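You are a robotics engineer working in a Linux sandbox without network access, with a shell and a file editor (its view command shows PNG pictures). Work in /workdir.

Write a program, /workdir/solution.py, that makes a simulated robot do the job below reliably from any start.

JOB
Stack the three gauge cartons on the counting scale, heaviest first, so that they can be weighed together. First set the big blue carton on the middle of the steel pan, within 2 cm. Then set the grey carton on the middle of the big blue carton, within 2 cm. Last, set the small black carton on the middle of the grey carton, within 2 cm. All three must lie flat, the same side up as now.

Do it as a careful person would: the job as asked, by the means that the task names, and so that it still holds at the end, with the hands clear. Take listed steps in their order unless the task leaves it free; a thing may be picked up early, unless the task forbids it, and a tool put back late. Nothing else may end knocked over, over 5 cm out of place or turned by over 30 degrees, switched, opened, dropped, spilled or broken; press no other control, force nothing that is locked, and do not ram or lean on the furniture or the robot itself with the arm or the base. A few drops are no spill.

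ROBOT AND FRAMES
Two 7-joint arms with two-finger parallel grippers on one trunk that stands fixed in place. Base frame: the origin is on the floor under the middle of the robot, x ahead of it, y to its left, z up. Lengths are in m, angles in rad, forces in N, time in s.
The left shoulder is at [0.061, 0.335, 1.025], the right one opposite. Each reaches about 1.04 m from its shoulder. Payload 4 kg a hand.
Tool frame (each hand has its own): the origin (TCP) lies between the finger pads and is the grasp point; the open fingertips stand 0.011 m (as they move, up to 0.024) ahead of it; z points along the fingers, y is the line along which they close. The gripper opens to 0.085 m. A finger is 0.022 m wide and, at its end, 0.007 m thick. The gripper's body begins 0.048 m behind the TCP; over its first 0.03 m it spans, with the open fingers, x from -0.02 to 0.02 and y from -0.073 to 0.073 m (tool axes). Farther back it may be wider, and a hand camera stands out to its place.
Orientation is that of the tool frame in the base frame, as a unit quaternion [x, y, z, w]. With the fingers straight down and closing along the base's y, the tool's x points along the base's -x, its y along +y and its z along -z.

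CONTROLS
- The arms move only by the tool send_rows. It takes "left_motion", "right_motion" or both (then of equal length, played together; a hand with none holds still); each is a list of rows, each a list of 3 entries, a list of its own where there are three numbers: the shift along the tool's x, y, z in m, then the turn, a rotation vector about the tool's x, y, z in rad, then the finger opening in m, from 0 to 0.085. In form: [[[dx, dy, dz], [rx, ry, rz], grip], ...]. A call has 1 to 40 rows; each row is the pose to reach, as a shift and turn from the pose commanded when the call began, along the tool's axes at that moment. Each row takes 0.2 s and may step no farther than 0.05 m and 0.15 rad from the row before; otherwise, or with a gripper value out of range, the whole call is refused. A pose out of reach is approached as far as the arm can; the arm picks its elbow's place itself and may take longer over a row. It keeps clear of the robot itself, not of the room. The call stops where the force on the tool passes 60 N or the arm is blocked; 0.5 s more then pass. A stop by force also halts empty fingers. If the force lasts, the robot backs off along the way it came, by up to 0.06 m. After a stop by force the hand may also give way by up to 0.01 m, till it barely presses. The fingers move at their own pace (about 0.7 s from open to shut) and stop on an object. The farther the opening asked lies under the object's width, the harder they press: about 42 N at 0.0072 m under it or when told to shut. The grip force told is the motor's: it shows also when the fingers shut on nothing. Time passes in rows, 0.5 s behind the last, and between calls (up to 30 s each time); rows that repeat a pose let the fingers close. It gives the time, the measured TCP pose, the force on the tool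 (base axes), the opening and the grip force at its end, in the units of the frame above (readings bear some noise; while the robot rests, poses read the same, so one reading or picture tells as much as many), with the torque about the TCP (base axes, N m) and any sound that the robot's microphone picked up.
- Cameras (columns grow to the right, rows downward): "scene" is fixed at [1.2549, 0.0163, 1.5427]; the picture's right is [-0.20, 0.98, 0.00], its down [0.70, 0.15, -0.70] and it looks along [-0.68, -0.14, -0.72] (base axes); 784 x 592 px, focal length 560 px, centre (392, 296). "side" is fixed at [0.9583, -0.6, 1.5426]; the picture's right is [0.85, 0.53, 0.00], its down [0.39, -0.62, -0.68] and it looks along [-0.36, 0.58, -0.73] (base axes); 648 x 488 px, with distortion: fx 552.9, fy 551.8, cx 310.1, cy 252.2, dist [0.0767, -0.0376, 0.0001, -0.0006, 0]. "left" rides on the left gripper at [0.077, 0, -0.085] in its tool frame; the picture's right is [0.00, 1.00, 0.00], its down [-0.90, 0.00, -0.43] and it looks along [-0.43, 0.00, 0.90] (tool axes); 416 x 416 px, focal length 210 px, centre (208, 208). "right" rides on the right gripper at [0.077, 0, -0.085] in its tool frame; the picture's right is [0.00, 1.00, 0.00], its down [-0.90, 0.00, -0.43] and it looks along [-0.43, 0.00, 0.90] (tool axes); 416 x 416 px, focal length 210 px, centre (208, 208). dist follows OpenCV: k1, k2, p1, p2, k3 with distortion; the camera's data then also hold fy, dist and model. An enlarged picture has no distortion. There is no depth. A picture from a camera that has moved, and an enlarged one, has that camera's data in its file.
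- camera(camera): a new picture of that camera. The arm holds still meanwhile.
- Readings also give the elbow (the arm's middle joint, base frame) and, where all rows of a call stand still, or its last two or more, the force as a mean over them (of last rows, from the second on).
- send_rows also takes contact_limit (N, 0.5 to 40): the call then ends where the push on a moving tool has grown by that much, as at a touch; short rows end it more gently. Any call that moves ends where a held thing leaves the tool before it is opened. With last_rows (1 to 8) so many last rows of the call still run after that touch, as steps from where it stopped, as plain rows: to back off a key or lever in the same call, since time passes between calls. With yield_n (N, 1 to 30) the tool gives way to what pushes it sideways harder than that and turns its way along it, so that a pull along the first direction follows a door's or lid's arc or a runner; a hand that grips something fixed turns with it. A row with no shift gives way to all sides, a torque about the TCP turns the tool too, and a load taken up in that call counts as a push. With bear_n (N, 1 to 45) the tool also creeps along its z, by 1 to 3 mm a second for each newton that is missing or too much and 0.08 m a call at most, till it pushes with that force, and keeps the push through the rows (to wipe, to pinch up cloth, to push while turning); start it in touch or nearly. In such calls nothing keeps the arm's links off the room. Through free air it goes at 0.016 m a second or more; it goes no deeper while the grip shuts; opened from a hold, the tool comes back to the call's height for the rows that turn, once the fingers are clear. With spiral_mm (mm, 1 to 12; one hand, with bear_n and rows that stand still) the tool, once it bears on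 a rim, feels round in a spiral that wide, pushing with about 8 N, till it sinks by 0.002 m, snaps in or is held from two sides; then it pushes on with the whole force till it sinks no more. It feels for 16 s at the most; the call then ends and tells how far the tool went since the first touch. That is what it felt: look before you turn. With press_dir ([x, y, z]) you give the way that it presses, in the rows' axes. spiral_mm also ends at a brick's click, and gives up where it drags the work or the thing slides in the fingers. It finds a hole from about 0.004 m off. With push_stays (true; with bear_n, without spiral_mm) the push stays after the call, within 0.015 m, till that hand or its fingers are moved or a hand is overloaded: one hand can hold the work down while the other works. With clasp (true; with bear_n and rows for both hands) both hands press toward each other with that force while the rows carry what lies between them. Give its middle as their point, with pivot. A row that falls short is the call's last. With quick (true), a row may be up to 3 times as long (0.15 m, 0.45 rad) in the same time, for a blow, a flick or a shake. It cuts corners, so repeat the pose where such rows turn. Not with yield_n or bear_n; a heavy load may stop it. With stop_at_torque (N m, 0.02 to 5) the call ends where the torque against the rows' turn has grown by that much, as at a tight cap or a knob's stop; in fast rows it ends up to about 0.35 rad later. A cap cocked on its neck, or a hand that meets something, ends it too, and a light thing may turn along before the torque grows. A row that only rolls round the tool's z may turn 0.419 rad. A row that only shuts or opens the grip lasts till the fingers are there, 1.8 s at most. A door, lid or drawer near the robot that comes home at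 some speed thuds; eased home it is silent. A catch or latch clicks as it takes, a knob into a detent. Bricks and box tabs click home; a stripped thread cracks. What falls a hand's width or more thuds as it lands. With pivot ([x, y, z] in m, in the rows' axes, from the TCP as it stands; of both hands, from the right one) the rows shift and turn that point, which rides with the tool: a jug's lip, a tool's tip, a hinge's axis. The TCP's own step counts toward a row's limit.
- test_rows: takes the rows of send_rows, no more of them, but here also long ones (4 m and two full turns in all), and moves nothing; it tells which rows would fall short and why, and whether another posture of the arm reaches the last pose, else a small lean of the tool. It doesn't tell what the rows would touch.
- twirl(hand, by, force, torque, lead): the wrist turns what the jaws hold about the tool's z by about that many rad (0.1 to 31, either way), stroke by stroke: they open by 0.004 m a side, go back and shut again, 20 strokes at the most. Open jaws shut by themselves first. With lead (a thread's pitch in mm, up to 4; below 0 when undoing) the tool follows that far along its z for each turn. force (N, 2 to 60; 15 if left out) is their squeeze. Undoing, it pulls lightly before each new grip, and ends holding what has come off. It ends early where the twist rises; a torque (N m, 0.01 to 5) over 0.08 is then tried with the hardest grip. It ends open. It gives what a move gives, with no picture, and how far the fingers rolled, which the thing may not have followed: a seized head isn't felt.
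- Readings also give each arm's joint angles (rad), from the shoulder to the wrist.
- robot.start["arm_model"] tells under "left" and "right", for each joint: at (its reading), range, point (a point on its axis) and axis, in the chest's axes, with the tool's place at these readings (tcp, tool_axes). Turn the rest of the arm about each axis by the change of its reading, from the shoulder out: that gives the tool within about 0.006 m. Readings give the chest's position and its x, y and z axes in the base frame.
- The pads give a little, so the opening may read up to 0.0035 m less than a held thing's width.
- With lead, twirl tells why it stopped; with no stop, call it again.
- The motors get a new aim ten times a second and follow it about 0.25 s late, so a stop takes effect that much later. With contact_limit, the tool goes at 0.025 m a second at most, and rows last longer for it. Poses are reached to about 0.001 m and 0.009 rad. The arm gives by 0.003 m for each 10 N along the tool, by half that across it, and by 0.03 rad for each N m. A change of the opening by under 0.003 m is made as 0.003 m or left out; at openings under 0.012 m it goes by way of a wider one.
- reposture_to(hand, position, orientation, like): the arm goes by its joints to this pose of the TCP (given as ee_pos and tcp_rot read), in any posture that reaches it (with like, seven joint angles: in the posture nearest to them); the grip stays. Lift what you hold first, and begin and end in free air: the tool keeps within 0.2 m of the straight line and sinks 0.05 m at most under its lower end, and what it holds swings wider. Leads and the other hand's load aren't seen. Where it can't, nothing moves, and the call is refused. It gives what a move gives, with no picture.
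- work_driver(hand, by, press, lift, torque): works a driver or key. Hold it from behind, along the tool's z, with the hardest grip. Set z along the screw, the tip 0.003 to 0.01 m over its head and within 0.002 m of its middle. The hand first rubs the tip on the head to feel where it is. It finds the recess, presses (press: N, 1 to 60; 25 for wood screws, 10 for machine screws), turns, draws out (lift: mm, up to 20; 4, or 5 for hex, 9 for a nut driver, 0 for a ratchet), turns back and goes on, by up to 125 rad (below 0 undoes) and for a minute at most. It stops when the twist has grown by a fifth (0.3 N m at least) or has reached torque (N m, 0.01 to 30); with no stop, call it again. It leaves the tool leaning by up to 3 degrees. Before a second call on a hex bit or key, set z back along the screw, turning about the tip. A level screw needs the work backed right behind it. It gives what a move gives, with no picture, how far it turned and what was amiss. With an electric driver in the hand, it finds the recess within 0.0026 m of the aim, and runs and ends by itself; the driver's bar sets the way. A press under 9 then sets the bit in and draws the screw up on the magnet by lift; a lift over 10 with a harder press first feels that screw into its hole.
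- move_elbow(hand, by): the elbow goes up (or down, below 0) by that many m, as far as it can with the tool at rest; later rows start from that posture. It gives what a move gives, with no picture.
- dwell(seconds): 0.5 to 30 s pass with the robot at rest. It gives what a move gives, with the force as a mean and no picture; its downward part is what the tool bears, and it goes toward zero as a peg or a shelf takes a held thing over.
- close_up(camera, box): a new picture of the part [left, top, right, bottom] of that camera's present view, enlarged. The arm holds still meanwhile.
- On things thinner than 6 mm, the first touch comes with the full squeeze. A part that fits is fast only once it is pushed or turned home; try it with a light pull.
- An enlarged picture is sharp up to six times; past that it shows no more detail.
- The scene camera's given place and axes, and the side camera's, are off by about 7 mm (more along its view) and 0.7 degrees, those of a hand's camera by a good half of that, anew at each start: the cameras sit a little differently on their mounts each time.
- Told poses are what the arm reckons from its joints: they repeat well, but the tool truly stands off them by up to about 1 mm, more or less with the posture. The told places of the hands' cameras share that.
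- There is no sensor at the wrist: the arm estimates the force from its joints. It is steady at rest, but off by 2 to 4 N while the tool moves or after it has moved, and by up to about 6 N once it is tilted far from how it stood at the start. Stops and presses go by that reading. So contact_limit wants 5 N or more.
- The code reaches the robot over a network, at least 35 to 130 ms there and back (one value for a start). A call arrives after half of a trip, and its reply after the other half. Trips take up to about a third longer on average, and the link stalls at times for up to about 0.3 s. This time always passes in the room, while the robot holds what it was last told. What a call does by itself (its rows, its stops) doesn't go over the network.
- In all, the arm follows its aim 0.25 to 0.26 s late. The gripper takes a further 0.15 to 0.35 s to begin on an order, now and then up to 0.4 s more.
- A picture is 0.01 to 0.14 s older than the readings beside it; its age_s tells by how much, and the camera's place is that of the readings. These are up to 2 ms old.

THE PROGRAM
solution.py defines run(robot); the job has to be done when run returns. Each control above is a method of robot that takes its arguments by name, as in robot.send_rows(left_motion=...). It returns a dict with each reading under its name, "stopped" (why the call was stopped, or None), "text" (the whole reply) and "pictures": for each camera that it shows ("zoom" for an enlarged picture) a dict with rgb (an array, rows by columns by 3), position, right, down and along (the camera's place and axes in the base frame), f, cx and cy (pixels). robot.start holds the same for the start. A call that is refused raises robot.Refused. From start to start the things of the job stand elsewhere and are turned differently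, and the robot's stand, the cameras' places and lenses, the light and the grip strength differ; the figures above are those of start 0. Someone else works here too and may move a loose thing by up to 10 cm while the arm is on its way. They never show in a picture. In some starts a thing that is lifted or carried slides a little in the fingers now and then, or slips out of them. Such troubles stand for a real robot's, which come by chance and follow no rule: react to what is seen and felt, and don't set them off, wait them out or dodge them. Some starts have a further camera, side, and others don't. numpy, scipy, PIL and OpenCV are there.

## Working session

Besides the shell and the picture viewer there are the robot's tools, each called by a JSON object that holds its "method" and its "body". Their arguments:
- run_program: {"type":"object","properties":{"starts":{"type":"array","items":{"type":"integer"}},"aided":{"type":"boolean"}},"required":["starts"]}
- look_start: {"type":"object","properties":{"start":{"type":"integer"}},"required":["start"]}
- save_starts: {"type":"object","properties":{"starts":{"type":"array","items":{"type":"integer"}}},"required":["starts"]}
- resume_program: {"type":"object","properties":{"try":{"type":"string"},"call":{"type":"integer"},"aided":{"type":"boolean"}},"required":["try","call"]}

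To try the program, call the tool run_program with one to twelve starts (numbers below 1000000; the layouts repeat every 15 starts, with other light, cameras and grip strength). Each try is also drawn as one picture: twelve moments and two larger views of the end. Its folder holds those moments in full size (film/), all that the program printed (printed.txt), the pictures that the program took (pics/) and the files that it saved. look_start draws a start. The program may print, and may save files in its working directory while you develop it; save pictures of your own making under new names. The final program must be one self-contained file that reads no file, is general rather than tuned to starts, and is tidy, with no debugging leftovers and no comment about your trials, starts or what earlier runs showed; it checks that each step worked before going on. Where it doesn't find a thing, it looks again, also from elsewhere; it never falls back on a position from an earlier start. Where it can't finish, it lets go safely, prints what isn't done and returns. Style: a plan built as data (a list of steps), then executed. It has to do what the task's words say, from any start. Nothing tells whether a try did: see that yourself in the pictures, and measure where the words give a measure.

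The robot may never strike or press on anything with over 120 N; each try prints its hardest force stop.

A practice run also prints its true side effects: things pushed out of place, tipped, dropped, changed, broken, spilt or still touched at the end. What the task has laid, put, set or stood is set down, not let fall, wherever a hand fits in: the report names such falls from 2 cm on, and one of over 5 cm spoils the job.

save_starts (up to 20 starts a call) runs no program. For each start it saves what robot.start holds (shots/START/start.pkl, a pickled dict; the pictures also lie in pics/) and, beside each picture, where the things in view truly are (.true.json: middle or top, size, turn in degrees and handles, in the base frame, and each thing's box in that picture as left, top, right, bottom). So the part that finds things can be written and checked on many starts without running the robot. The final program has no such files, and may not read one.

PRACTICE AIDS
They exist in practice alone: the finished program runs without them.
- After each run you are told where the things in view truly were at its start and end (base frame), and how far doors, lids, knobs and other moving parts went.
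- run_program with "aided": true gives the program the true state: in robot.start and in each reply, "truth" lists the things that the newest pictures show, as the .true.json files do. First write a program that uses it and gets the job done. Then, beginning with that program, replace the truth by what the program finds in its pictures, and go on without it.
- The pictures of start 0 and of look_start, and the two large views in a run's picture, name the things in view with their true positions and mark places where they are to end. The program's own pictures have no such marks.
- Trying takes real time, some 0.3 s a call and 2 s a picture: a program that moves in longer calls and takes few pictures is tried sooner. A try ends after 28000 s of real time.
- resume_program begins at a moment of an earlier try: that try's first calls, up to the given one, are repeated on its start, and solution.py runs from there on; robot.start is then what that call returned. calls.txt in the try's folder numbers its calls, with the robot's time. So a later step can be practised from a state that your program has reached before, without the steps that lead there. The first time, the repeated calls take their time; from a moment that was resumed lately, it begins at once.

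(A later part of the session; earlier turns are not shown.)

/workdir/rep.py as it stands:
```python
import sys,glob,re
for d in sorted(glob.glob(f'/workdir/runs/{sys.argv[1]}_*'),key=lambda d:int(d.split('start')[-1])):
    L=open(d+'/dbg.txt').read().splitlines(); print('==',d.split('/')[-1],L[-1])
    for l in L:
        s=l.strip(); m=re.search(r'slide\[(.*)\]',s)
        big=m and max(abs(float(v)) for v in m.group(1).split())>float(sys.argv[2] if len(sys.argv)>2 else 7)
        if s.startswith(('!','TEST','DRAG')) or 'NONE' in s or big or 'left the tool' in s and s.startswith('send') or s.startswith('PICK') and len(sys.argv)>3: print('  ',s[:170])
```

{"method": "run_program", "body": {"starts": [1,2,3,5,7,9,11,14], "aided": true}}

```text
start 1: the program ran to its end; ended at 233 s after 146 calls; force stops 0; side effects: none; picture: runs/007_start1/film.png
truly, at the start (base frame, m): gauge carton middle [0.374, -0.367, 0.822], turned -90.0 degrees; counting scale pan top [0.67, -0.53, 0.888], turned -90.0 degrees; gauge carton middle [0.376, -0.44, 0.817], turned -90.0 degrees; gauge carton middle [0.566, -0.719, 0.809], turned -90.0 degrees; counting scale tare button middle [0.463, -0.44, 0.847], slid to -0.0 (shut 0.0, open 0.003); counting scale one piece button middle [0.463, -0.51, 0.847], slid to -0.0 (shut 0.0, open 0.003); counting scale power switch middle [0.455, -0.61, 0.845], turned to 0.0 degrees (shut 0.0, open 70.0)
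truly, at the end (base frame, m): gauge carton middle [0.667, -0.531, 0.909], turned -90.0 degrees; gauge carton middle [0.675, -0.531, 0.949], turned -89.0 degrees; gauge carton middle [0.678, -0.532, 0.975], turned -89.0 degrees; counting scale tare button middle [0.463, -0.44, 0.847], slid to -0.0 (shut 0.0, open 0.003); counting scale one piece button middle [0.463, -0.51, 0.847], slid to -0.0 (shut 0.0, open 0.003); counting scale power switch middle [0.455, -0.61, 0.845], turned to 0.0 degrees (shut 0.0, open 70.0)
truly, parts that move: counting scale tare button slides from 0 (shut) to 3 (open) mm: -0 at the start, -0 to -0 on the way, -0 at the end; counting scale one piece button slides from 0 (shut) to 3 (open) mm: -0 at the start, -0 to -0 on the way, -0 at the end; counting scale power switch turns from 0 (shut) to 70 (open) degrees: 0 at the start, 0 to 0 on the way, 0 at the end; scale pan slides from -2 (shut) to 6 (open) mm: -0 at the start, -0 to 1.7 on the way, 1.2 at the end; first sorting bench top drawer slides from 0 (shut) to 380 (open) mm: 0 at the start, 0 to 0 on the way, 0 at the end; first sorting bench middle drawer slides from 0 (shut) to 380 (open) mm: 0 at the start, 0 to 0 on the way, 0 at the end
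set the grey carton on the blue one: the arm cannot carry the grey carton with this grasp
done

start 2: the program ran to its end; ended at 199 s after 135 calls; force stops 0; side effects: none; picture: runs/007_start2/film.png
truly, at the start (base frame, m): gauge carton middle [0.448, -0.098, 0.822], turned -45.0 degrees; counting scale pan top [0.778, 0.099, 0.888], turned -45.0 degrees; gauge carton middle [0.532, -0.156, 0.817], turned -45.0 degrees; gauge carton middle [0.73, -0.24, 0.809], turned -45.0 degrees; counting scale tare button middle [0.568, 0.016, 0.847], slid to -0.0 (shut 0.0, open 0.003); counting scale one piece button middle [0.617, -0.033, 0.847], slid to -0.0 (shut 0.0, open 0.003); scale pan middle [0.778, 0.099, 0.883], slid to -0.0 (shut -0.002, open 0.006); counting scale power switch middle [0.682, -0.11, 0.845], turned to 0.0 degrees (shut 0.0, open 70.0)
truly, at the end (base frame, m): gauge carton middle [0.775, 0.094, 0.909], turned -46.0 degrees; counting scale pan top [0.778, 0.099, 0.887], turned -45.0 degrees; gauge carton middle [0.778, 0.097, 0.949], turned -45.0 degrees; gauge carton middle [0.777, 0.097, 0.975], turned -45.0 degrees
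truly, parts that move: counting scale tare button slides from 0 (shut) to 3 (open) mm: -0 at the start, -0 to -0 on the way, -0 at the end; counting scale one piece button slides from 0 (shut) to 3 (open) mm: -0 at the start, -0 to -0 on the way, -0 at the end; scale pan slides from -2 (shut) to 6 (open) mm: -0 at the start, -0 to 2.1 on the way, 1.2 at the end; counting scale power switch turns from 0 (shut) to 70 (open) degrees: 0 at the start, 0 to 0 on the way, 0 at the end; first sorting bench top drawer slides from 0 (shut) to 380 (open) mm: 0 at the start, 0 to 0 on the way, 0 at the end; first sorting bench middle drawer slides from 0 (shut) to 380 (open) mm: 0 at the start, 0 to 0 on the way, 0 at the end
done

start 3: the program ran to its end; ended at 210 s after 150 calls; force stops 0; side effects: none; picture: runs/007_start3/film.png
truly, at the start (base frame, m): gauge carton middle [0.514, 0.102, 0.824], turned -45.0 degrees; counting scale pan top [0.813, 0.134, 0.888], turned -45.0 degrees; gauge carton middle [0.508, -0.054, 0.817], turned -45.0 degrees; gauge carton middle [0.677, -0.083, 0.809], turned -45.0 degrees; counting scale tare button middle [0.603, 0.052, 0.847], slid to -0.0 (shut 0.0, open 0.003); counting scale one piece button middle [0.653, 0.002, 0.847], slid to -0.0 (shut 0.0, open 0.003); counting scale power switch middle [0.718, -0.074, 0.845], turned to 0.0 degrees (shut 0.0, open 70.0); large hex nut middle [0.744, -0.216, 0.812], turned -70.0 degrees
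truly, at the end (base frame, m): gauge carton middle [0.81, 0.131, 0.909], turned -45.0 degrees; counting scale pan top [0.813, 0.134, 0.887], turned -45.0 degrees; gauge carton middle [0.812, 0.133, 0.949], turned -43.0 degrees; gauge carton middle [0.809, 0.132, 0.975], turned -42.0 degrees
truly, parts that move: counting scale tare button slides from 0 (shut) to 3 (open) mm: -0 at the start, -0 to -0 on the way, -0 at the end; counting scale one piece button slides from 0 (shut) to 3 (open) mm: -0 at the start, -0 to -0 on the way, -0 at the end; counting scale power switch turns from 0 (shut) to 70 (open) degrees: 0 at the start, 0 to 0 on the way, 0 at the end; scale pan slides from -2 (shut) to 6 (open) mm: -0 at the start, -0 to 2.2 on the way, 1.2 at the end; first sorting bench top drawer slides from 0 (shut) to 380 (open) mm: 0 at the start, 0 to 0 on the way, 0 at the end; first sorting bench middle drawer slides from 0 (shut) to 380 (open) mm: 0 at the start, 0 to 0 on the way, 0 at the end
set the grey carton on the blue one: the grey carton is no longer where it was
set the grey carton on the blue one: reposture_to was refused: it found no way there; nothing moved
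done

start 5: the program ran to its end; ended at 234 s after 132 calls; force stops 0; side effects: none; picture: runs/007_start5/film.png
truly, at the start (base frame, m): gauge carton middle [0.664, 0.115, 0.824], turned -45.0 degrees; counting scale pan top [0.884, 0.064, 0.888], turned -45.0 degrees; gauge carton middle [0.661, -0.159, 0.817], turned -45.0 degrees; gauge carton middle [0.782, -0.195, 0.809], turned -45.0 degrees; counting scale tare button middle [0.674, -0.019, 0.847], slid to -0.0 (shut 0.0, open 0.003); counting scale one piece button middle [0.723, -0.068, 0.847], slid to -0.0 (shut 0.0, open 0.003)
truly, at the end (base frame, m): gauge carton middle [0.714, 0.164, 0.822], turned -48.0 degrees; counting scale pan top [0.884, 0.064, 0.888], turned -45.0 degrees; gauge carton middle [0.661, -0.159, 0.817], turned -45.0 degrees; gauge carton middle [0.782, -0.195, 0.809], turned -45.0 degrees; counting scale tare button middle [0.674, -0.019, 0.847], slid to -0.0 (shut 0.0, open 0.003); scale pan middle [0.884, 0.064, 0.883], slid to -0.0 (shut -0.002, open 0.006); counting scale one piece button middle [0.723, -0.068, 0.847], slid to -0.0 (shut 0.0, open 0.003); counting scale power switch middle [0.788, -0.145, 0.845], turned to 0.0 degrees (shut 0.0, open 70.0); first sorting bench top drawer middle [0.771, -0.177, 0.665], slid to 0.0 (shut 0.0, open 0.38)
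truly, parts that move: counting scale tare button slides from 0 (shut) to 3 (open) mm: -0 at the start, -0 to -0 on the way, -0 at the end; counting scale one piece button slides from 0 (shut) to 3 (open) mm: -0 at the start, -0 to -0 on the way, -0 at the end; counting scale power switch turns from 0 (shut) to 70 (open) degrees: 0 at the start, 0 to 0 on the way, 0 at the end; scale pan slides from -2 (shut) to 6 (open) mm: -0 at the start, -0 to -0 on the way, -0 at the end; first sorting bench top drawer slides from 0 (shut) to 380 (open) mm: 0 at the start, 0 to 0 on the way, 0 at the end
not done: set the blue carton on the middle of the pan

start 7: the program crashed; ended at 83 s after 49 calls; force stops 0; side effects: gauge box is still touched; picture: runs/007_start7/film.png
truly, at the start (base frame, m): gauge carton middle [0.619, 0.049, 0.822], turned -45.0 degrees; counting scale pan top [0.919, 0.099, 0.888], turned -45.0 degrees; gauge carton middle [0.66, -0.071, 0.817], turned -45.0 degrees; gauge carton middle [0.791, -0.238, 0.809], turned -45.0 degrees
truly, at the end (base frame, m): gauge carton middle [0.562, -0.016, 0.865], turned -43.0 degrees; counting scale pan top [0.919, 0.099, 0.888], turned -45.0 degrees; gauge carton middle [0.66, -0.071, 0.817], turned -45.0 degrees; gauge carton middle [0.791, -0.238, 0.809], turned -45.0 degrees; counting scale tare button middle [0.709, 0.016, 0.847], slid to -0.0 (shut 0.0, open 0.003); counting scale one piece button middle [0.759, -0.033, 0.847], slid to -0.0 (shut 0.0, open 0.003); counting scale power switch middle [0.824, -0.11, 0.845], turned to 0.0 degrees (shut 0.0, open 70.0); first sorting bench top drawer middle [0.806, -0.141, 0.665], slid to 0.0 (shut 0.0, open 0.38);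 scale pan middle [0.919, 0.099, 0.883], slid to -0.0 (shut -0.002, open 0.006); large hex nut middle [0.843, -0.304, 0.812], turned -70.0 degrees; large hex nut middle [0.891, -0.253, 0.812], turned -63.0 degrees
truly, parts that move: counting scale tare button slides from 0 (shut) to 3 (open) mm: -0 at the start, -0 to -0 on the way, -0 at the end; counting scale one piece button slides from 0 (shut) to 3 (open) mm: -0 at the start, -0 to -0 on the way, -0 at the end; counting scale power switch turns from 0 (shut) to 70 (open) degrees: 0 at the start, 0 to 0 on the way, 0 at the end; scale pan slides from -2 (shut) to 6 (open) mm: -0 at the start, -0 to 0.2 on the way, -0 at the end; first sorting bench top drawer slides from 0 (shut) to 380 (open) mm: 0 at the start, 0 to 0 on the way, 0 at the end
(out of reach)
Traceback (most recent call last):
  File "solution.py", line 1418, in run
    step.do(job, *step.arguments)
    ~~~~~~~^^^^^^^^^^^^^^^^^^^^^^
  File "solution.py", line 1362, in stack
    self.put_down(goal)
    ~~~~~~~~~~~~~^^^^^^
  File "solution.py", line 1464, in f
    def f(self,*a,**k): say(n.upper(),show(self,a),f'cpu{time.process_time()-c0:.0f}'); return o(self,*a,**k)
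                                                                                               ~^^^^^^^^^^^^^
  File "solution.py", line 1271, in put_down
    self.travel(raised(self.tool_for(goal), HOVER))
    ~~~~~~~~~~~^^^^^^^^^^^^^^^^^^^^^^^^^^^^^^^^^^^^
  File "solution.py", line 1056, in travel
    self.arm.move(way)
    ~~~~~~~~~~~~~^^^^^
  File "solution.py", line 656, in move
    raise Setback(f"the {self.side} arm did not arrive ({stopped or 'out of reach'})")
<run_path>.Setback: the right arm did not arrive (out of reach)

During handling of the above exception, another exception occurred:

Traceback (most recent call last):
  File "solution.py", line 1473, in run
    try: _run(R())
         ~~~~^^^^^
  File "solution.py", line 1421, in run
    job.recover()
    ~~~~~~~~~~~^^
  File "solution.py", line 1464, in f
    def f(self,*a,**k): say(n.upper(),show(self,a),f'cpu{time.process_time()-c0:.0f}'); return o(self,*a,**k)
                                                                                               ~^^^^^^^^^^^^^
  File "solution.py", line 1314, in recover
    self.put_down(goals[int(np.argmax(ease))][0])
    ~~~~~~~~~~~~~^^^^^^^^^^^^^^^^^^^^^^^^^^^^^^^^
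  File "solution.py", line 1464, in f
    def f(self,*a,**k): say(n.upper(),show(self,a),f'cpu{time.process_time()-c0:.0f}'); return o(self,*a,**k)
                                                                                               ~^^^^^^^^^^^^^
  File "solution.py", line 1271, in put_down
    self.travel(raised(self.tool_for(goal), HOVER))
    ~~~~~~~~~~~^^^^^^^^^^^^^^^^^^^^^^^^^^^^^^^^^^^^
  File "solution.py", line 1056, in travel
    self.arm.move(way)
    ~~~~~~~~~~~~~^^^^^
  File "solution.py", line 656, in move
    raise Setback(f"the {self.side} arm did not arrive ({stopped or 'out of reach'})")
<run_path>.Setback: the right arm did not arrive (out of reach)

start 9: the program crashed; ended at 89 s after 52 calls; force stops 0; side effects: gauge box is still touched; picture: runs/007_start9/film.png
truly, at the start (base frame, m): gauge carton middle [0.518, 0.023, 0.822], turned -45.0 degrees; counting scale pan top [0.848, 0.099, 0.888], turned -45.0 degrees; gauge carton middle [0.699, -0.169, 0.817], turned -45.0 degrees; gauge carton middle [0.744, -0.216, 0.809], turned -45.0 degrees; counting scale tare button middle [0.639, 0.017, 0.847], slid to -0.0 (shut 0.0, open 0.003); counting scale one piece button middle [0.688, -0.033, 0.847], slid to -0.0 (shut 0.0, open 0.003); counting scale power switch middle [0.753, -0.109, 0.845], turned to 0.0 degrees (shut 0.0, open 70.0)
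truly, at the end (base frame, m): gauge carton middle [0.505, -0.031, 0.853], turned -46.0 degrees; counting scale pan top [0.848, 0.099, 0.888], turned -45.0 degrees; gauge carton middle [0.699, -0.169, 0.817], turned -45.0 degrees; gauge carton middle [0.744, -0.216, 0.809], turned -45.0 degrees; counting scale tare button middle [0.639, 0.017, 0.847], slid to -0.0 (shut 0.0, open 0.003); counting scale one piece button middle [0.688, -0.033, 0.847], slid to -0.0 (shut 0.0, open 0.003); counting scale power switch middle [0.753, -0.109, 0.845], turned to 0.0 degrees (shut 0.0, open 70.0); first sorting bench top drawer middle [0.735, -0.141, 0.665], slid to 0.0 (shut 0.0, open 0.38); scale pan middle [0.848, 0.099, 0.883], slid to -0.0 (shut -0.002, open 0.006); large hex nut middle [0.832, -0.244, 0.812], turned -70.0 degrees; large hex nut middle [0.88, -0.193, 0.812], turned -63.0 degrees; large hex nut middle [0.869, -0.278, 0.812], turned -62.0 degrees
truly, parts that move: counting scale tare button slides from 0 (shut) to 3 (open) mm: -0 at the start, -0 to -0 on the way, -0 at the end; counting scale one piece button slides from 0 (shut) to 3 (open) mm: -0 at the start, -0 to -0 on the way, -0 at the end; counting scale power switch turns from 0 (shut) to 70 (open) degrees: 0 at the start, 0 to 0 on the way, 0 at the end; scale pan slides from -2 (shut) to 6 (open) mm: -0 at the start, -0 to -0 on the way, -0 at the end; first sorting bench top drawer slides from 0 (shut) to 380 (open) mm: 0 at the start, 0 to 0 on the way, 0 at the end
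(out of reach)
Traceback (most recent call last):
  File "solution.py", line 1418, in run
    step.do(job, *step.arguments)
    ~~~~~~~^^^^^^^^^^^^^^^^^^^^^^
  File "solution.py", line 1362, in stack
    self.put_down(goal)
    ~~~~~~~~~~~~~^^^^^^
  File "solution.py", line 1464, in f
    def f(self,*a,**k): say(n.upper(),show(self,a),f'cpu{time.process_time()-c0:.0f}'); return o(self,*a,**k)
                                                                                               ~^^^^^^^^^^^^^
  File "solution.py", line 1271, in put_down
    self.travel(raised(self.tool_for(goal), HOVER))
    ~~~~~~~~~~~^^^^^^^^^^^^^^^^^^^^^^^^^^^^^^^^^^^^
  File "solution.py", line 1056, in travel
    self.arm.move(way)
    ~~~~~~~~~~~~~^^^^^
  File "solution.py", line 656, in move
    raise Setback(f"the {self.side} arm did not arrive ({stopped or 'out of reach'})")
<run_path>.Setback: the right arm did not arrive (out of reach)

During handling of the above exception, another exception occurred:

Traceback (most recent call last):
  File "solution.py", line 1473, in run
    try: _run(R())
         ~~~~^^^^^
  File "solution.py", line 1421, in run
    job.recover()
    ~~~~~~~~~~~^^
  File "solution.py", line 1464, in f
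    def f(self,*a,**k): say(n.upper(),show(self,a),f'cpu{time.process_time()-c0:.0f}'); return o(self,*a,**k)
                                                                                               ~^^^^^^^^^^^^^
  File "solution.py", line 1314, in recover
    self.put_down(goals[int(np.argmax(ease))][0])
    ~~~~~~~~~~~~~^^^^^^^^^^^^^^^^^^^^^^^^^^^^^^^^
  File "solution.py", line 1464, in f
    def f(self,*a,**k): say(n.upper(),show(self,a),f'cpu{time.process_time()-c0:.0f}'); return o(self,*a,**k)
                                                                                               ~^^^^^^^^^^^^^
  File "solution.py", line 1271, in put_down
    self.travel(raised(self.tool_for(goal), HOVER))
    ~~~~~~~~~~~^^^^^^^^^^^^^^^^^^^^^^^^^^^^^^^^^^^^
  File "solution.py", line 1056, in travel
    self.arm.move(way)
    ~~~~~~~~~~~~~^^^^^
  File "solution.py", line 656, in move
    raise Setback(f"the {self.side} arm did not arrive ({stopped or 'out of reach'})")
<run_path>.Setback: the right arm did not arrive (out of reach)

start 11: the program ran to its end; ended at 164 s after 111 calls; force stops 0; side effects: none; picture: runs/007_start11/film.png
truly, at the start (base frame, m): gauge carton middle [0.537, -0.086, 0.822], turned -45.0 degrees; counting scale pan top [0.813, 0.064, 0.888], turned -45.0 degrees; gauge carton middle [0.542, -0.198, 0.817], turned -45.0 degrees; gauge carton middle [0.779, -0.209, 0.811], turned -45.0 degrees; counting scale tare button middle [0.603, -0.019, 0.847], slid to -0.0 (shut 0.0, open 0.003); counting scale power switch middle [0.718, -0.145, 0.845], turned to 0.0 degrees (shut 0.0, open 70.0); counting scale one piece button middle [0.653, -0.068, 0.847], slid to -0.0 (shut 0.0, open 0.003); large hex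 nut middle [0.784, -0.326, 0.812], turned -70.0 degrees; scale pan middle [0.813, 0.064, 0.883], slid to -0.0 (shut -0.002, open 0.006); large hex nut middle [0.821, -0.36, 0.812], turned -62.0 degrees; large hex nut middle [0.832, -0.275, 0.812], turned -63.0 degrees
truly, at the end (base frame, m): gauge carton middle [0.809, 0.06, 0.909], turned -45.0 degrees; counting scale pan top [0.813, 0.064, 0.887], turned -45.0 degrees; gauge carton middle [0.811, 0.065, 0.949], turned -45.0 degrees; gauge carton middle [0.814, 0.061, 0.975], turned -45.0 degrees
truly, parts that move: counting scale tare button slides from 0 (shut) to 3 (open) mm: -0 at the start, -0 to -0 on the way, -0 at the end; counting scale power switch turns from 0 (shut) to 70 (open) degrees: 0 at the start, 0 to 0 on the way, 0 at the end; counting scale one piece button slides from 0 (shut) to 3 (open) mm: -0 at the start, -0 to -0 on the way, -0 at the end; scale pan slides from -2 (shut) to 6 (open) mm: -0 at the start, -0 to 1.9 on the way, 1.2 at the end; first sorting bench top drawer slides from 0 (shut) to 380 (open) mm: 0 at the start, 0 to 0 on the way, 0 at the end; first sorting bench middle drawer slides from 0 (shut) to 380 (open) mm: 0 at the start, 0 to 0 on the way, 0 at the end
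done

start 14: the program ran to its end; ended at 159 s after 110 calls; force stops 0; side effects: none; picture: runs/007_start14/film.png
truly, at the start (base frame, m): gauge carton middle [0.6, -0.174, 0.822], turned -45.0 degrees; counting scale pan top [0.884, 0.064, 0.888], turned -45.0 degrees; gauge carton middle [0.658, -0.219, 0.817], turned -45.0 degrees; gauge carton middle [0.798, -0.296, 0.809], turned -45.0 degrees; counting scale tare button middle [0.674, -0.019, 0.847], slid to -0.0 (shut 0.0, open 0.003); counting scale one piece button middle [0.723, -0.069, 0.847], slid to -0.0 (shut 0.0, open 0.003)
truly, at the end (base frame, m): gauge carton middle [0.879, 0.059, 0.909], turned -44.0 degrees; counting scale pan top [0.884, 0.064, 0.887], turned -45.0 degrees; gauge carton middle [0.882, 0.062, 0.949], turned -43.0 degrees; gauge carton middle [0.88, 0.06, 0.975], turned -43.0 degrees
truly, parts that move: counting scale tare button slides from 0 (shut) to 3 (open) mm: -0 at the start, -0 to -0 on the way, -0 at the end; counting scale one piece button slides from 0 (shut) to 3 (open) mm: -0 at the start, -0 to -0 on the way, -0 at the end; counting scale power switch turns from 0 (shut) to 70 (open) degrees: 0 at the start, 0 to 0 on the way, 0 at the end; scale pan slides from -2 (shut) to 6 (open) mm: -0 at the start, -0 to 1.7 on the way, 1.2 at the end; first sorting bench top drawer slides from 0 (shut) to 380 (open) mm: 0 at the start, 0 to 0 on the way, 0 at the end; first sorting bench middle drawer slides from 0 (shut) to 380 (open) mm: 0 at the start, 0 to 0 on the way, 0 at the end
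done
```

```bash
cd /workdir; ls; wc -l src/*.py; python rep.py 007
```

```text
bench.pkl
build.sh
cal3.pkl
dbg.sh
dev.py
ik.py
pics
rep.py
runs
shots
sol.py
solution.py
src
start0
t1.py
t10.py
t11.py
t12.py
t13.py
t14.py
t15.py
t16.py
t17.py
t18.py
t19.py
t2.py
t3.py
t4.py
t5.py
t6.py
t7.py
t8.py
t9.py
tex.pkl
tl.py
truth.py
v1.py
x_cal.py
x_dbg.py
  265 src/a_head.py
  275 src/b_vision.py
  128 src/c_arm.py
  160 src/d_scene.py
  143 src/e_plan.py
  451 src/f_job.py
 1422 total
== 007_start1 END cpu 43.219251439
   TEST right hand would fall short: row 2, 3, 4, 5, 6, 7, 8 (row 2: joint 6, 7 at its end (1 is at the shoulder); short by 0.005 m and 0.122 rad; another posture of the arm
   TEST right hand would fall short: row 6, 7, 8, 9, 10, 11 (row 6: joint 1, 6 at its end (1 is at the shoulder); short by 0.034 m and 0.332 rad; another posture of the arm 
   TEST right hand would fall short: row 6, 7, 8, 9, 10, 11 (row 6: joint 1, 6 at its end (1 is at the shoulder); short by 0.031 m and 0.314 rad; another posture of the arm 
   TEST right hand would fall short: row 4, 5, 6, 7, 8 (row 4: joint 1, 6 at its end (1 is at the shoulder); short by 0.01 m and 0.279 rad; another posture of the arm reache
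   DRAG black [  7.3 -18.6   0. ] cpu40
== 007_start2 END cpu 38.126679655
== 007_start3 END cpu 38.677252024000005
   measure black [44. 50.] NONE
   measure grey [62.8  0. ] NONE
   measure grey [17.4  0. ] NONE
   TEST right hand would fall short: row 3, 4 (row 3: joint 7 at its end (1 is at the shoulder); short by 0.017 m and 0.0 rad; another posture of the arm reaches the last po
   measure_held grey [ 66.5 100. ] [674.1  32.5 999.6] yaw-44 err[-1.1  1.  -4.4] tilt 3/6 slide[-0.6  0.1 -7.4  5.6  0.1 -0.3]
== 007_start5 END cpu 51.551981225
   DRAG blue [14.2 14.1  0. ] cpu25
   DRAG blue [14.1 14.2  0. ] cpu28
   DRAG blue [14.1 14.2  0. ] cpu31
   DRAG blue [14.  14.3  0. ] cpu34
   DRAG blue [14.1 14.2  0. ] cpu37
   DRAG blue [-18.5  -7.6   0. ] cpu40
   DRAG blue [14.7 13.5  0. ] cpu43
   DRAG blue [-14.7 -13.6   0. ] cpu45
   measure blue [51.8 58.7] NONE
   DRAG blue [-14.7 -13.6   0. ] cpu49
   DRAG blue [-14.8 -13.4   0. ] cpu52
== 007_start7 END cpu 24.745983973
== 007_start9 END cpu 26.731375273
   measure_held blue [ 75.4 100. ] [846.1  97.8 945.7] yaw-46 err[ 0.2  1.8 -3.2] tilt 4/5 slide[ -1.1  -0.8 -11.5   5.   -0.   -0.9]
== 007_start11 END cpu 33.337591710999995
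== 007_start14 END cpu 33.173633042999995
   measure_held black [50.6 75. ] [ 844.8 -100.3 1015.2] yaw-44 err[ -1.3   3.7 -10.4] tilt 0/10 slide[-0.2  1.5 -7.7  9.9  0.2 -0.7]
```

```bash
cd /workdir; cat src/a_head.py src/c_arm.py
```

```text
"""Stack the three gauge cartons on the counting scale, heaviest first.

The job is the list PLAN at the end of this file. Scale and cartons are found by matching
their known shapes to the pictures, every grasp is chosen with a model of the hand and the
arm, and every step is checked with the hand camera before the next one begins.

Poses are 4 x 4 matrices. The origin of a thing is the middle of its top face (for the scale,
of its pan), with x across it, y along it and z up. A box is (x0, x1, y0, y1, z0, z1).
"""
import itertools
from dataclasses import dataclass
from functools import lru_cache

import cv2
import numpy as np
from scipy import fft, ndimage
from scipy.optimize import least_squares
from scipy.spatial.transform import Rotation


# ------------------------------------------------------------------------------ geometry

def frame(position=(0, 0, 0), turn=(0, 0, 0)):
    pose = np.eye(4)
    pose[:3, :3] = Rotation.from_rotvec(turn).as_matrix()
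    pose[:3, 3] = position
    return pose


def level(position, yaw):
    return frame(position, (0, 0, yaw))


def shifted(pose, by):
    moved = pose.copy()
    moved[:3, 3] += by
    return moved


def raised(pose, by):
    return shifted(pose, (0, 0, by))


def no_lower_than(pose, height):
    return raised(pose, max(height - pose[2, 3], 0))


def inverse(pose):
    return np.linalg.inv(pose)


def apply(pose, points):
    return np.asarray(points) @ pose[:3, :3].T + pose[:3, 3]


def yaw_of(pose):
    return np.arctan2(pose[1, 0], pose[0, 0])


def lean_of(pose):
    return np.arccos(np.clip(pose[2, 2], -1, 1))


def wrap(angle):
    return (angle + np.pi) % (2 * np.pi) - np.pi


def turns(step, reach=180):
    """Angles from -reach to reach, both given in degrees."""
    return np.radians(np.arange(-reach, reach + (reach < 180), step))


def step_between(start, end):
    """Shift and rotation vector that lead from one pose to another, in the first one's axes."""
    step = inverse(start) @ end
    return step[:3, 3], Rotation.from_matrix(step[:3, :3]).as_rotvec()


def apart(one, other):
    """Horizontal distance between two poses."""
    return float(np.linalg.norm(one[:2, 3] - other[:2, 3]))


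def line(start, end, shift_step, turn_step):
    """Poses along the straight way from start (left out) to end."""
    shift, turn = step_between(start, end)
    count = int(np.ceil(max(np.linalg.norm(shift) / shift_step,
                            np.linalg.norm(turn) / turn_step, 1)))
    return [start @ frame(shift * i / count, turn * i / count) for i in range(1, count + 1)]


def tool_pose(position, heading, tilt):
    """The tool leaning from straight down toward the heading, with its camera on top."""
    ahead, up = np.array([np.cos(heading), np.sin(heading), 0]), np.array([0, 0, 1])
    x = np.cos(tilt) * ahead + np.sin(tilt) * up
    z = np.sin(tilt) * ahead - np.cos(tilt) * up
    pose = frame(position)
    pose[:3, :3] = np.column_stack([x, np.cross(z, x), z])
    return pose


def box_distance(points, boxes):
    """Signed distance of each point from the nearest of some boxes."""
    nearest = np.full(points.shape[:-1], np.inf)
    for box in np.asarray(boxes):
        beyond = np.maximum(box[0::2] - points, points - box[1::2])
        outside = np.sqrt((np.maximum(beyond, 0) ** 2).sum(-1))
        nearest = np.minimum(nearest, outside + np.minimum(beyond.max(-1), 0))
    return nearest


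def box_blocks(eye, points, boxes, margin):
    """Which points lie behind one of the boxes, each grown by the margin."""
    with np.errstate(divide="ignore", invalid="ignore"):
        scale = 1 / (points - eye)
        blocked = np.zeros(points.shape[:-1], bool)
        for box in np.asarray(boxes):
            low, high = (box[0::2] - margin - eye) * scale, (box[1::2] + margin - eye) * scale
            enter, leave = np.minimum(low, high).max(-1), np.maximum(low, high).min(-1)
            blocked |= (enter < leave) & (enter > 0) & (enter < 1)
    return blocked


@lru_cache(maxsize=None)
def box_skin(boxes):
    """Points spread over the faces of some boxes, more densely on the small ones."""
    skin = []
    for box in np.asarray(boxes):
        low, high = box[0::2], box[1::2]
        spacing = np.clip((high - low).min() / 3, 0.006, 0.015)
        axes = [np.linspace(a, b, int(np.ceil((b - a) / spacing)) + 1) for a, b in zip(low, high)]
        points = np.stack(np.meshgrid(*axes), -1).reshape(-1, 3)
        skin.append(points[(np.isclose(points, low) | np.isclose(points, high)).any(1)])
    return np.concatenate(skin)


# -------------------------------------------------------------------------------- shapes

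@dataclass(frozen=True)
class Shape:
    """What is known of a thing before it is seen."""
    boxes: tuple            # the room that it takes up
    edges: tuple = ()       # (from, to, +1 / -1 / 0: brighter / darker / either on the left)
    patches: tuple = ()     # (x0, x1, y0, y1, colour) painted in turn on its top

    @property
    def width(self):
        return self.boxes[0][1] - self.boxes[0][0]

    @property
    def length(self):
        return self.boxes[0][3] - self.boxes[0][2]

    @property
    def height(self):
        return -min(box[4] for box in self.boxes)


def outline(x0, x1, y0, y1, z=0.0, inside=0):
    corners = [(x0, y0, z), (x1, y0, z), (x1, y1, z), (x0, y1, z)]
    return tuple((a, b, inside) for a, b in zip(corners, corners[1:] + corners[:1]))


def carton_shape(size, face, colours, flap=0.0, stains=()):
    """A carton with a title, a rule and a headed label printed on its top face."""
    width, length, height = size
    x, y = face[0] / 2, face[1] / 2
    card, title, rule, label, heading = (
        (x0 * x, x1 * x, y0 * y, y1 * y) for x0, x1, y0, y1 in
        [(-0.93, 0.93, -0.96, 0.96), (-0.73, 0.73, 0.48, 0.69), (-0.82, 0.82, 0.28, 0.33),
         (-0.70, 0.70, -0.89, -0.16), (-0.60, 0.60, -0.39, -0.25)])
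    patches = [(*at, colour) for at, colour in zip((card, title, rule, label, heading), colours)]
    patches[4:4] = [(x0 * x, x1 * x, y0 * y, y1 * y, colour) for x0, x1, y0, y1, colour in stains]
    edges = outline(-x, x, -y, y) + outline(*rule, inside=1)[::2]
    if not stains:
        edges += outline(*label, inside=1)
    boxes = [(-width / 2, width / 2, -length / 2, length / 2, -height, 0)]
    if flap:
        boxes.append((-x, x, -length / 2 - flap, -length / 2, -0.012, 0))
    return Shape(tuple(boxes), edges, tuple(patches))


BENCH_COLOUR = (115, 121, 114)
CARTONS = {
    "blue": carton_shape(
        (0.070, 0.118, 0.045), (0.068, 0.1145),
        [(70, 145, 182), (106, 164, 190), (190, 225, 240), (195, 208, 198), (165, 178, 172)],
        flap=0.010),
    "grey": carton_shape(
        (0.050, 0.120, 0.034), (0.0484, 0.117),
        [(186, 181, 186), (215, 220, 228), (220, 235, 240), (165, 175, 170), (122, 130, 128)],
        stains=[(-0.05, 0.75, -0.8, 0.1, (130, 132, 132)), (-1, -0.6, -0.05, 0.4, (150, 148, 150))]),
    "black": carton_shape(
        (0.049, 0.090, 0.018), (0.0454, 0.0872),
        [(90, 97, 103), (113, 126, 130), (150, 170, 175), (165, 176, 172), (135, 145, 143)]),
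}
DISPLAY = outline(-0.121, 0.061, -0.181, -0.140, -0.013, inside=-1)
SCALE = Shape(
    boxes=((-0.128, 0.128, -0.118, 0.118, -0.013, 0),                   # pan
           (-0.135, 0.135, -0.200, 0.130, -0.088, -0.013),              # housing
           (-0.163, 0.163, -0.184, -0.156, -0.088, -0.085),             # brackets
           (-0.163, 0.163, 0.087, 0.113, -0.088, -0.085),
           (-0.101, -0.079, -0.213, -0.200, -0.052, -0.030),            # two buttons
           (-0.031, -0.009, -0.213, -0.200, -0.052, -0.030),
           (0.067, 0.093, -0.226, -0.200, -0.056, -0.030)),             # power switch
    edges=DISPLAY + outline(-0.128, 0.128, -0.118, 0.118))
OPEN = 0.085


def finger_advance(opening):
    """How far the fingers have swung forward, against the wide open hand."""
    return np.sqrt(0.0575 ** 2 - (0.037 - (OPEN - opening) / 2) ** 2) - 0.044


@lru_cache(maxsize=None)
def hand_shape(opening):
    """Gripper and wrist in the tool frame; the first box is a pad."""
    y, z = opening / 2, finger_advance(opening)

    def link(half_width, start, end, pieces):
        return [(-half_width, half_width, a - 0.0055, a + 0.0055, b - 0.0055, b + 0.0055)
                for a, b in np.linspace(start, end, pieces)]

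    finger = [(-0.011, 0.011, y, y + 0.007, z - 0.0265, z + 0.011),
              (-0.0075, 0.0075, y + 0.007, y + 0.014, z - 0.033, z + 0.0045),
              (-0.0135, 0.0135, y + 0.007, y + 0.031, z - 0.046, z - 0.034)]
    finger += link(0.0135, (y + 0.0255, z - 0.048), (0.032 + 0.030 * (opening / OPEN) ** 0.25,
                                                    2 * z - 0.088), 4)
    finger += link(0.0185, (y + 0.0075, z - 0.034), (0.0132, -0.0775), 6)
    body = [(-0.018, 0.018, -0.022, 0.022, -0.065, -0.048),             # palm
            (-0.020, 0.020, -0.042, 0.042, -0.103, -0.065),
            (-0.038, 0.038, -0.038, 0.038, -0.142, -0.103),
            (-0.056, -0.032, -0.025, 0.025, -0.121, -0.082),            # connector
            (0.079, 0.097, -0.014, 0.014, -0.118, -0.086),              # camera
            (0.030, 0.078, -0.046, 0.046, -0.170, -0.138),
            (-0.044, 0.044, -0.044, 0.044, -0.350, -0.142)]             # wrist
    mirrored = [(x0, x1, -y1, -y0, z0, z1) for x0, x1, y0, y1, z0, z1 in finger]
    return Shape(tuple(finger + mirrored + body))


@dataclass
class Thing:
    name: str
    shape: Shape
    pose: np.ndarray

    def at(self, pose):
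        return Thing(self.name, self.shape, pose)

    @property
    def middle(self):
        return self.pose[:3, 3]

    @property
    def skin(self):
        return apply(self.pose, box_skin(self.shape.boxes))

    def distance(self, points):
        return box_distance(apply(inverse(self.pose), points), self.shape.boxes)

    def hides(self, eye, points, margin=0.0):
        local = inverse(self.pose)
        return box_blocks(apply(local, eye), apply(local, points), self.shape.boxes, margin)



# ---------------------------------------------------------------------------------- arms

class Setback(Exception):
    """A step did not work out; it may be tried again from a fresh look."""


UPPER_ARM, FOREARM, WRIST_TO_TCP = 0.4207, 0.3144, 0.3095
EASY_POSTURE = (-0.6, 0.8, -1.3, 1.8, 1.2, 0.7, -0.8)     # elbow up and out, wrist mid-range
EYE, GAZE = (0.077, 0, -0.085), (-0.36, 0, 0.93)          # a clear line of sight of a hand camera


def limb(start, end, radius):
    """A box round one link of an arm."""
    turn = Rotation.align_vectors([end - start], [(0, 0, 1)])[0].as_rotvec()
    box = (-radius, radius, -radius, radius, -radius, np.linalg.norm(end - start) + radius)
    return Thing("arm", Shape((box,)), frame(start, turn))


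class Arm:
    """One arm with its gripper and camera. readings is shared by both arms."""

    def __init__(self, robot, side, readings):
        self.robot, self.side, self.readings = robot, side, readings
        self.camera = Camera(0.003, 0.005)
        self.opening = OPEN
        self.shoulder = readings["chest position"] + (
            np.array(readings["arm_model"][side]["point"][1]) @ readings["chest axes"])

    def read(self, name):
        return np.array(self.readings[f"{self.side}_{name}"], float)

    @property
    def pose(self):
        return frame(self.read("ee_pos"), Rotation.from_quat(self.read("tcp_rot")).as_rotvec())

    @property
    def width(self):
        return float(self.read("width"))

    @property
    def hand(self):
        return Thing("hand", hand_shape(round(min(self.width, OPEN), 4)), self.pose)

    @property
    def parts(self):
        elbow, wrist = self.read("elbow"), apply(self.pose, (0, 0, -WRIST_TO_TCP))
        return [self.hand, limb(self.shoulder, elbow, 0.05), limb(elbow, wrist, 0.045)]

    def heading_to(self, point):
        return np.arctan2(point[1] - self.shoulder[1], point[0] - self.shoulder[0])

    def slack(self, poses, lift=0.0):
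        """About how far (m) tool poses lie inside the limits of the elbow and the wrist."""
        along = poses[..., :3, 2]
        reach = poses[..., :3, 3] + (0, 0, lift) - WRIST_TO_TCP * along - self.shoulder
        span, out = np.linalg.norm(reach, axis=-1), np.linalg.norm(reach[..., :2], axis=-1)
        droop = np.arccos(np.clip((span ** 2 + FOREARM ** 2 - UPPER_ARM ** 2)
                                  / (2 * span * FOREARM), -1, 1))
        forearm = np.arctan2(out, -reach[..., 2]) - droop
        bend = np.arccos(np.clip(np.sin(forearm) * (reach * along)[..., :2].sum(-1) / out
                                 - np.cos(forearm) * along[..., 2], -1, 1))
        return np.min([span - 0.27, UPPER_ARM + FOREARM - 0.005 - span, (1.9 - bend) / 4,
                       out - 0.16], axis=0)

    def viewpoint(self, target, heading, tilt, distance):
        """A tool pose in reach, turned about as asked, from which the camera looks at a point."""
        sight = np.add(EYE, np.multiply(GAZE, distance))
        choices = sorted(itertools.product(turns(10), np.radians(np.arange(-10, 71, 5))),
                         key=lambda choice: abs(choice[0]) + 2 * abs(choice[1] - tilt))
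        for turn, lean in choices:
            tool = tool_pose((0, 0, 0), heading + turn, lean)
            tool = shifted(tool, target - apply(tool, sight))
            if self.slack(tool) > 0.02:
                return tool
        raise Setback(f"the {self.side} hand cannot look there")

    def call(self, control, **arguments):
        try:
            reply = getattr(self.robot, control)(**arguments)
        except self.robot.Refused as refusal:
            raise Setback(f"{control} was refused: {refusal}") from None
        if control != "test_rows":
            self.readings.update(reply)
        return reply

    def rows(self, poses):
        steps = (step_between(self.pose, pose) for pose in poses)
        return {f"{self.side}_motion": [[list(shift), list(turn), float(self.opening)]
                                        for shift, turn in steps]}

    def way(self, waypoints, shift_step, turn_step):
        return [pose for start, end in zip([self.pose] + waypoints, waypoints)
                for pose in line(start, end, shift_step, turn_step)]

    def can_follow(self, waypoints):
        reply = self.call("test_rows", **self.rows(self.way(waypoints, 0.15, 0.45)[:40]))
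        return "every row is in reach" in reply["text"]

    def follow(self, waypoints, pace=0.03, **options):
        """Go through the waypoints; returns why the robot stopped early, or None."""
        poses = self.way(waypoints, pace, 0.1)
        for first in range(0, len(poses), 28):
            stopped = self.call("send_rows", **self.rows(poses[first:first + 28]), **options)["stopped"]
            if stopped:
                return stopped
        return None

    def is_at(self, pose, within=0.005):
        shift, turn = step_between(self.pose, pose)
        return np.linalg.norm(shift) < within and np.linalg.norm(turn) < 8 * within

    def move(self, waypoints, pace=0.03, **options):
        stopped = self.follow(waypoints, pace, **options)
        if stopped or not self.is_at(waypoints[-1]):
            raise Setback(f"the {self.side} arm did not arrive ({stopped or 'out of reach'})")

    def grip(self, opening):
        self.opening = min(opening, OPEN)
        self.follow([self.pose])

    def reposture(self, pose):
        self.call("reposture_to", hand=self.side, position=list(pose[:3, 3]), like=list(EASY_POSTURE),
                  orientation=list(Rotation.from_matrix(pose[:3, :3]).as_quat()))

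    def look(self):
        picture = self.robot.camera(camera=self.side)["pictures"][self.side]
        return View(self.camera, picture, [self.hand])
```

```bash
cd /workdir; cat src/e_plan.py
```

```text
# ------------------------------------------------------------------------------ planning

HOVER = 0.025       # height from which a carton is set down
FLOAT = 0.004       # height at which a carton is drawn out from under something


@dataclass
class Grasp:
    arm: Arm
    local: np.ndarray       # the tool's pose in the carton's frame
    opening: float          # with which the fingers go down beside it
    goal: np.ndarray        # where the carton goes
    way_out: np.ndarray     # the sideways shift before it is lifted


def hand_skin(pose, opening):
    return apply(pose, box_skin(hand_shape(round(opening, 4)).boxes))


@lru_cache(maxsize=None)
def holds(shape):
    """Ways to hold a carton across its width: tool poses in its frame, and their merits."""
    hand = hand_shape(shape.width)
    x0, x1, _, _, z0, z1 = hand.boxes[0]
    pad = np.stack(np.meshgrid(np.linspace(x0, x1, 12), [0], np.linspace(z0, z1, 20)), -1).reshape(-1, 3)
    rest = box_skin(hand.boxes)
    rest = rest[rest[:, 2] < z0 - 0.001]
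    depths = [depth for depth in (0.009, 0.012, 0.015, 0.02, 0.025) if depth < shape.height - 0.0025]
    poses, merits = [], []
    for heading, tilt, depth in itertools.product(
            (np.pi / 2, -np.pi / 2), np.radians(np.arange(-16, 69, 4)), depths):
        tool = tool_pose((0, 0, 0), heading, tilt)
        tool = raised(tool, -depth - apply(tool, pad)[:, 2].min())
        touching = apply(tool, pad)[apply(tool, pad)[:, 2] < 0]
        for offset in (0, -0.012, 0.012, -0.022, 0.022):
            pose = shifted(tool, (0, offset - touching[:, 1].mean(), 0))
            body = apply(pose, rest)
            if box_distance(body, shape.boxes).min() > 0.0019 and body[:, 2].min() > 0.007 - shape.height:
                poses.append(pose)
                merits.append(depth / 0.025 - 0.25 * abs(tilt - 0.7) - 35 * abs(offset))
    return np.array(poses), np.array(merits)


def plan_grasp(scene, carton, goals, arms, failed, least):
    """The best grasp that takes a carton to one of the (pose, cost) goals, or None.

    arms pairs each arm with a cost. Tool poses like those in failed are avoided, and grasps
    that are worth less than least are left out.
    """
    locals_, merits = holds(carton.shape)
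    tools = carton.pose @ locals_
    for pose in failed:
        alike = np.einsum("nij,ij->n", tools[:, :3, :3], pose[:3, :3]) > 2.98
        merits = merits - alike * (np.linalg.norm(tools[:, :3, 3] - pose[:3, 3], axis=1) < 0.03)
    targets, costs = (np.array(column) for column in zip(*goals))
    ends, options = targets[:, None] @ locals_, []
    for arm, cost in arms:
        slack = np.minimum(np.minimum(arm.slack(tools), arm.slack(tools, 0.1)),
                           np.minimum(arm.slack(ends), arm.slack(ends, HOVER)))
        worth = np.where(slack > 0, merits - cost - costs[:, None] + 33 * np.minimum(slack, 0.018), -np.inf)
        for hold, goal in enumerate(worth.argmax(0)):
            if slack[goal, hold] > 0:
                options += [(worth[goal, hold], gap, arm, hold, goal) for gap in (0.0075, 0.005, 0.003)]
    best, best_worth = None, least
    for worth, gap, arm, hold, goal in sorted(options, key=lambda o: -o[0] - 200 * o[1]):
        if worth + 200 * gap <= best_worth:
            break
        opening, room = carton.shape.width + 2 * gap, gap
        for pose in [raised(tools[hold], lift) for lift in (0, 0.02, 0.04)] + [ends[goal, hold]]:
            room = min(room, scene.clearance(hand_skin(pose, opening), carton.name))
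            if room < 0.002 or worth + 200 * room <= best_worth:
                break
        else:
            best, best_worth = (arm, locals_[hold], opening, targets[goal]), worth + 200 * room
    way_out = plan_way_out(scene, carton, best[1]) if best else None
    return None if way_out is None else Grasp(*best, way_out)


def plan_way_out(scene, carton, hold):
    """The sideways shift, mostly none, after which a held carton can be lifted straight up."""
    points = np.concatenate([carton.skin, hand_skin(carton.pose @ hold, carton.shape.width)])
    points = points + (0, 0, FLOAT)
    now = scene.clearance(points, carton.name)

    def room(shift):
        way = [shift * part for part in (0.3, 0.6, 1)]
        way += [shift + (0, 0, lift) for lift in np.arange(0.01, 0.1, 0.01)]
        return min(scene.clearance(points + step, carton.name) for step in way)

    shifts = [np.zeros(3)] + [apply(level((0, 0, 0), yaw_of(carton.pose) + turn), (length, 0, 0))
                              for length in (0.012, 0.025, 0.04, 0.06) for turn in turns(45)]
    return next((shift for shift in shifts if room(shift) > min(now, 0.006) - 0.0005), None)


def plan_drag(scene, carton, arm, opening):
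    """How to draw a hemmed-in carton into the open with the fingertips on its top.

    Returns the tool pose that touches it and the shift, or None.
    """
    skin = carton.skin
    waist = skin[abs(box_skin(carton.shape.boxes)[:, 1]) < 0.025]
    now = scene.clearance(skin + (0, 0, FLOAT), carton.name)
    shifts = []
    for length, turn in itertools.product((0.02, 0.035, 0.05, 0.075, 0.1), turns(22.5)):
        shift = apply(level((0, 0, 0), yaw_of(carton.pose) + turn), (length, 0, 0))
        free = all(scene.clearance(skin + (0, 0, FLOAT) + shift * part, carton.name)
                   > min(now + 0.1 * length * part, 0.005) - 0.002 for part in np.linspace(0.1, 1, 8))
        before, after = scene.bench.at(scene.bench.to_edge, carton.middle + [0 * shift, shift])
        if free and after > min(before - 0.003, 0.035):
            shifts.append((min(scene.clearance(waist + shift, carton.name), 0.045) - 0.12 * length, shift))
    tip = finger_advance(opening) + 0.011
    for _, shift in sorted(shifts, key=lambda choice: -choice[0])[:6]:
        for tilt, heading in itertools.product(np.radians((10, 25, 40, 55)), turns(30)):
            tool = tool_pose((0, 0, 0), yaw_of(carton.pose) + heading, tilt)
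            tool = shifted(tool, carton.middle - apply(tool, (-0.011, 0, tip)))
            poses = [raised(tool, 0.04), tool, shifted(tool, shift / 2), shifted(tool, shift)]
            if arm.slack(np.array(poses)).min() > 0.02 and all(
                    scene.clearance(hand_skin(pose, opening), carton.name) > 0.003 for pose in poses):
                return tool, shift
    return None


def stack_goals(shape, support):
    """Poses on the middle of a support, the more costly the less they are in line with it."""
    return [(level(support.middle + (0, 0, shape.height), yaw_of(support.pose) + turn),
             0.5 * abs(wrap(2 * turn))) for turn in turns(5)]


def spare_goals(scene, carton):
    """Poses on bare bench in front of the scale, the more costly the less room they have."""
    goals, bench = [], scene.bench
    for x, y in itertools.product(np.arange(-0.3, 0.31, 0.025), np.arange(-0.45, -0.24, 0.02)):
        pose = scene.scale.pose @ frame((x, y, carton.shape.height - SCALE.height))
        skin = carton.at(pose).skin
        if bench.at(bench.to_edge, skin).min() > 0.008:
            room = scene.clearance(skin, carton.name)
            if room > 0.015:
                goals += [(pose @ level((0, 0, 0), turn), 30 * (0.045 - min(room, 0.045)) + abs(x))
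                          for turn in (0, np.pi)]
    if not goals:
        raise Setback(f"the bench has no room for the {carton.name} carton")
    return goals
```

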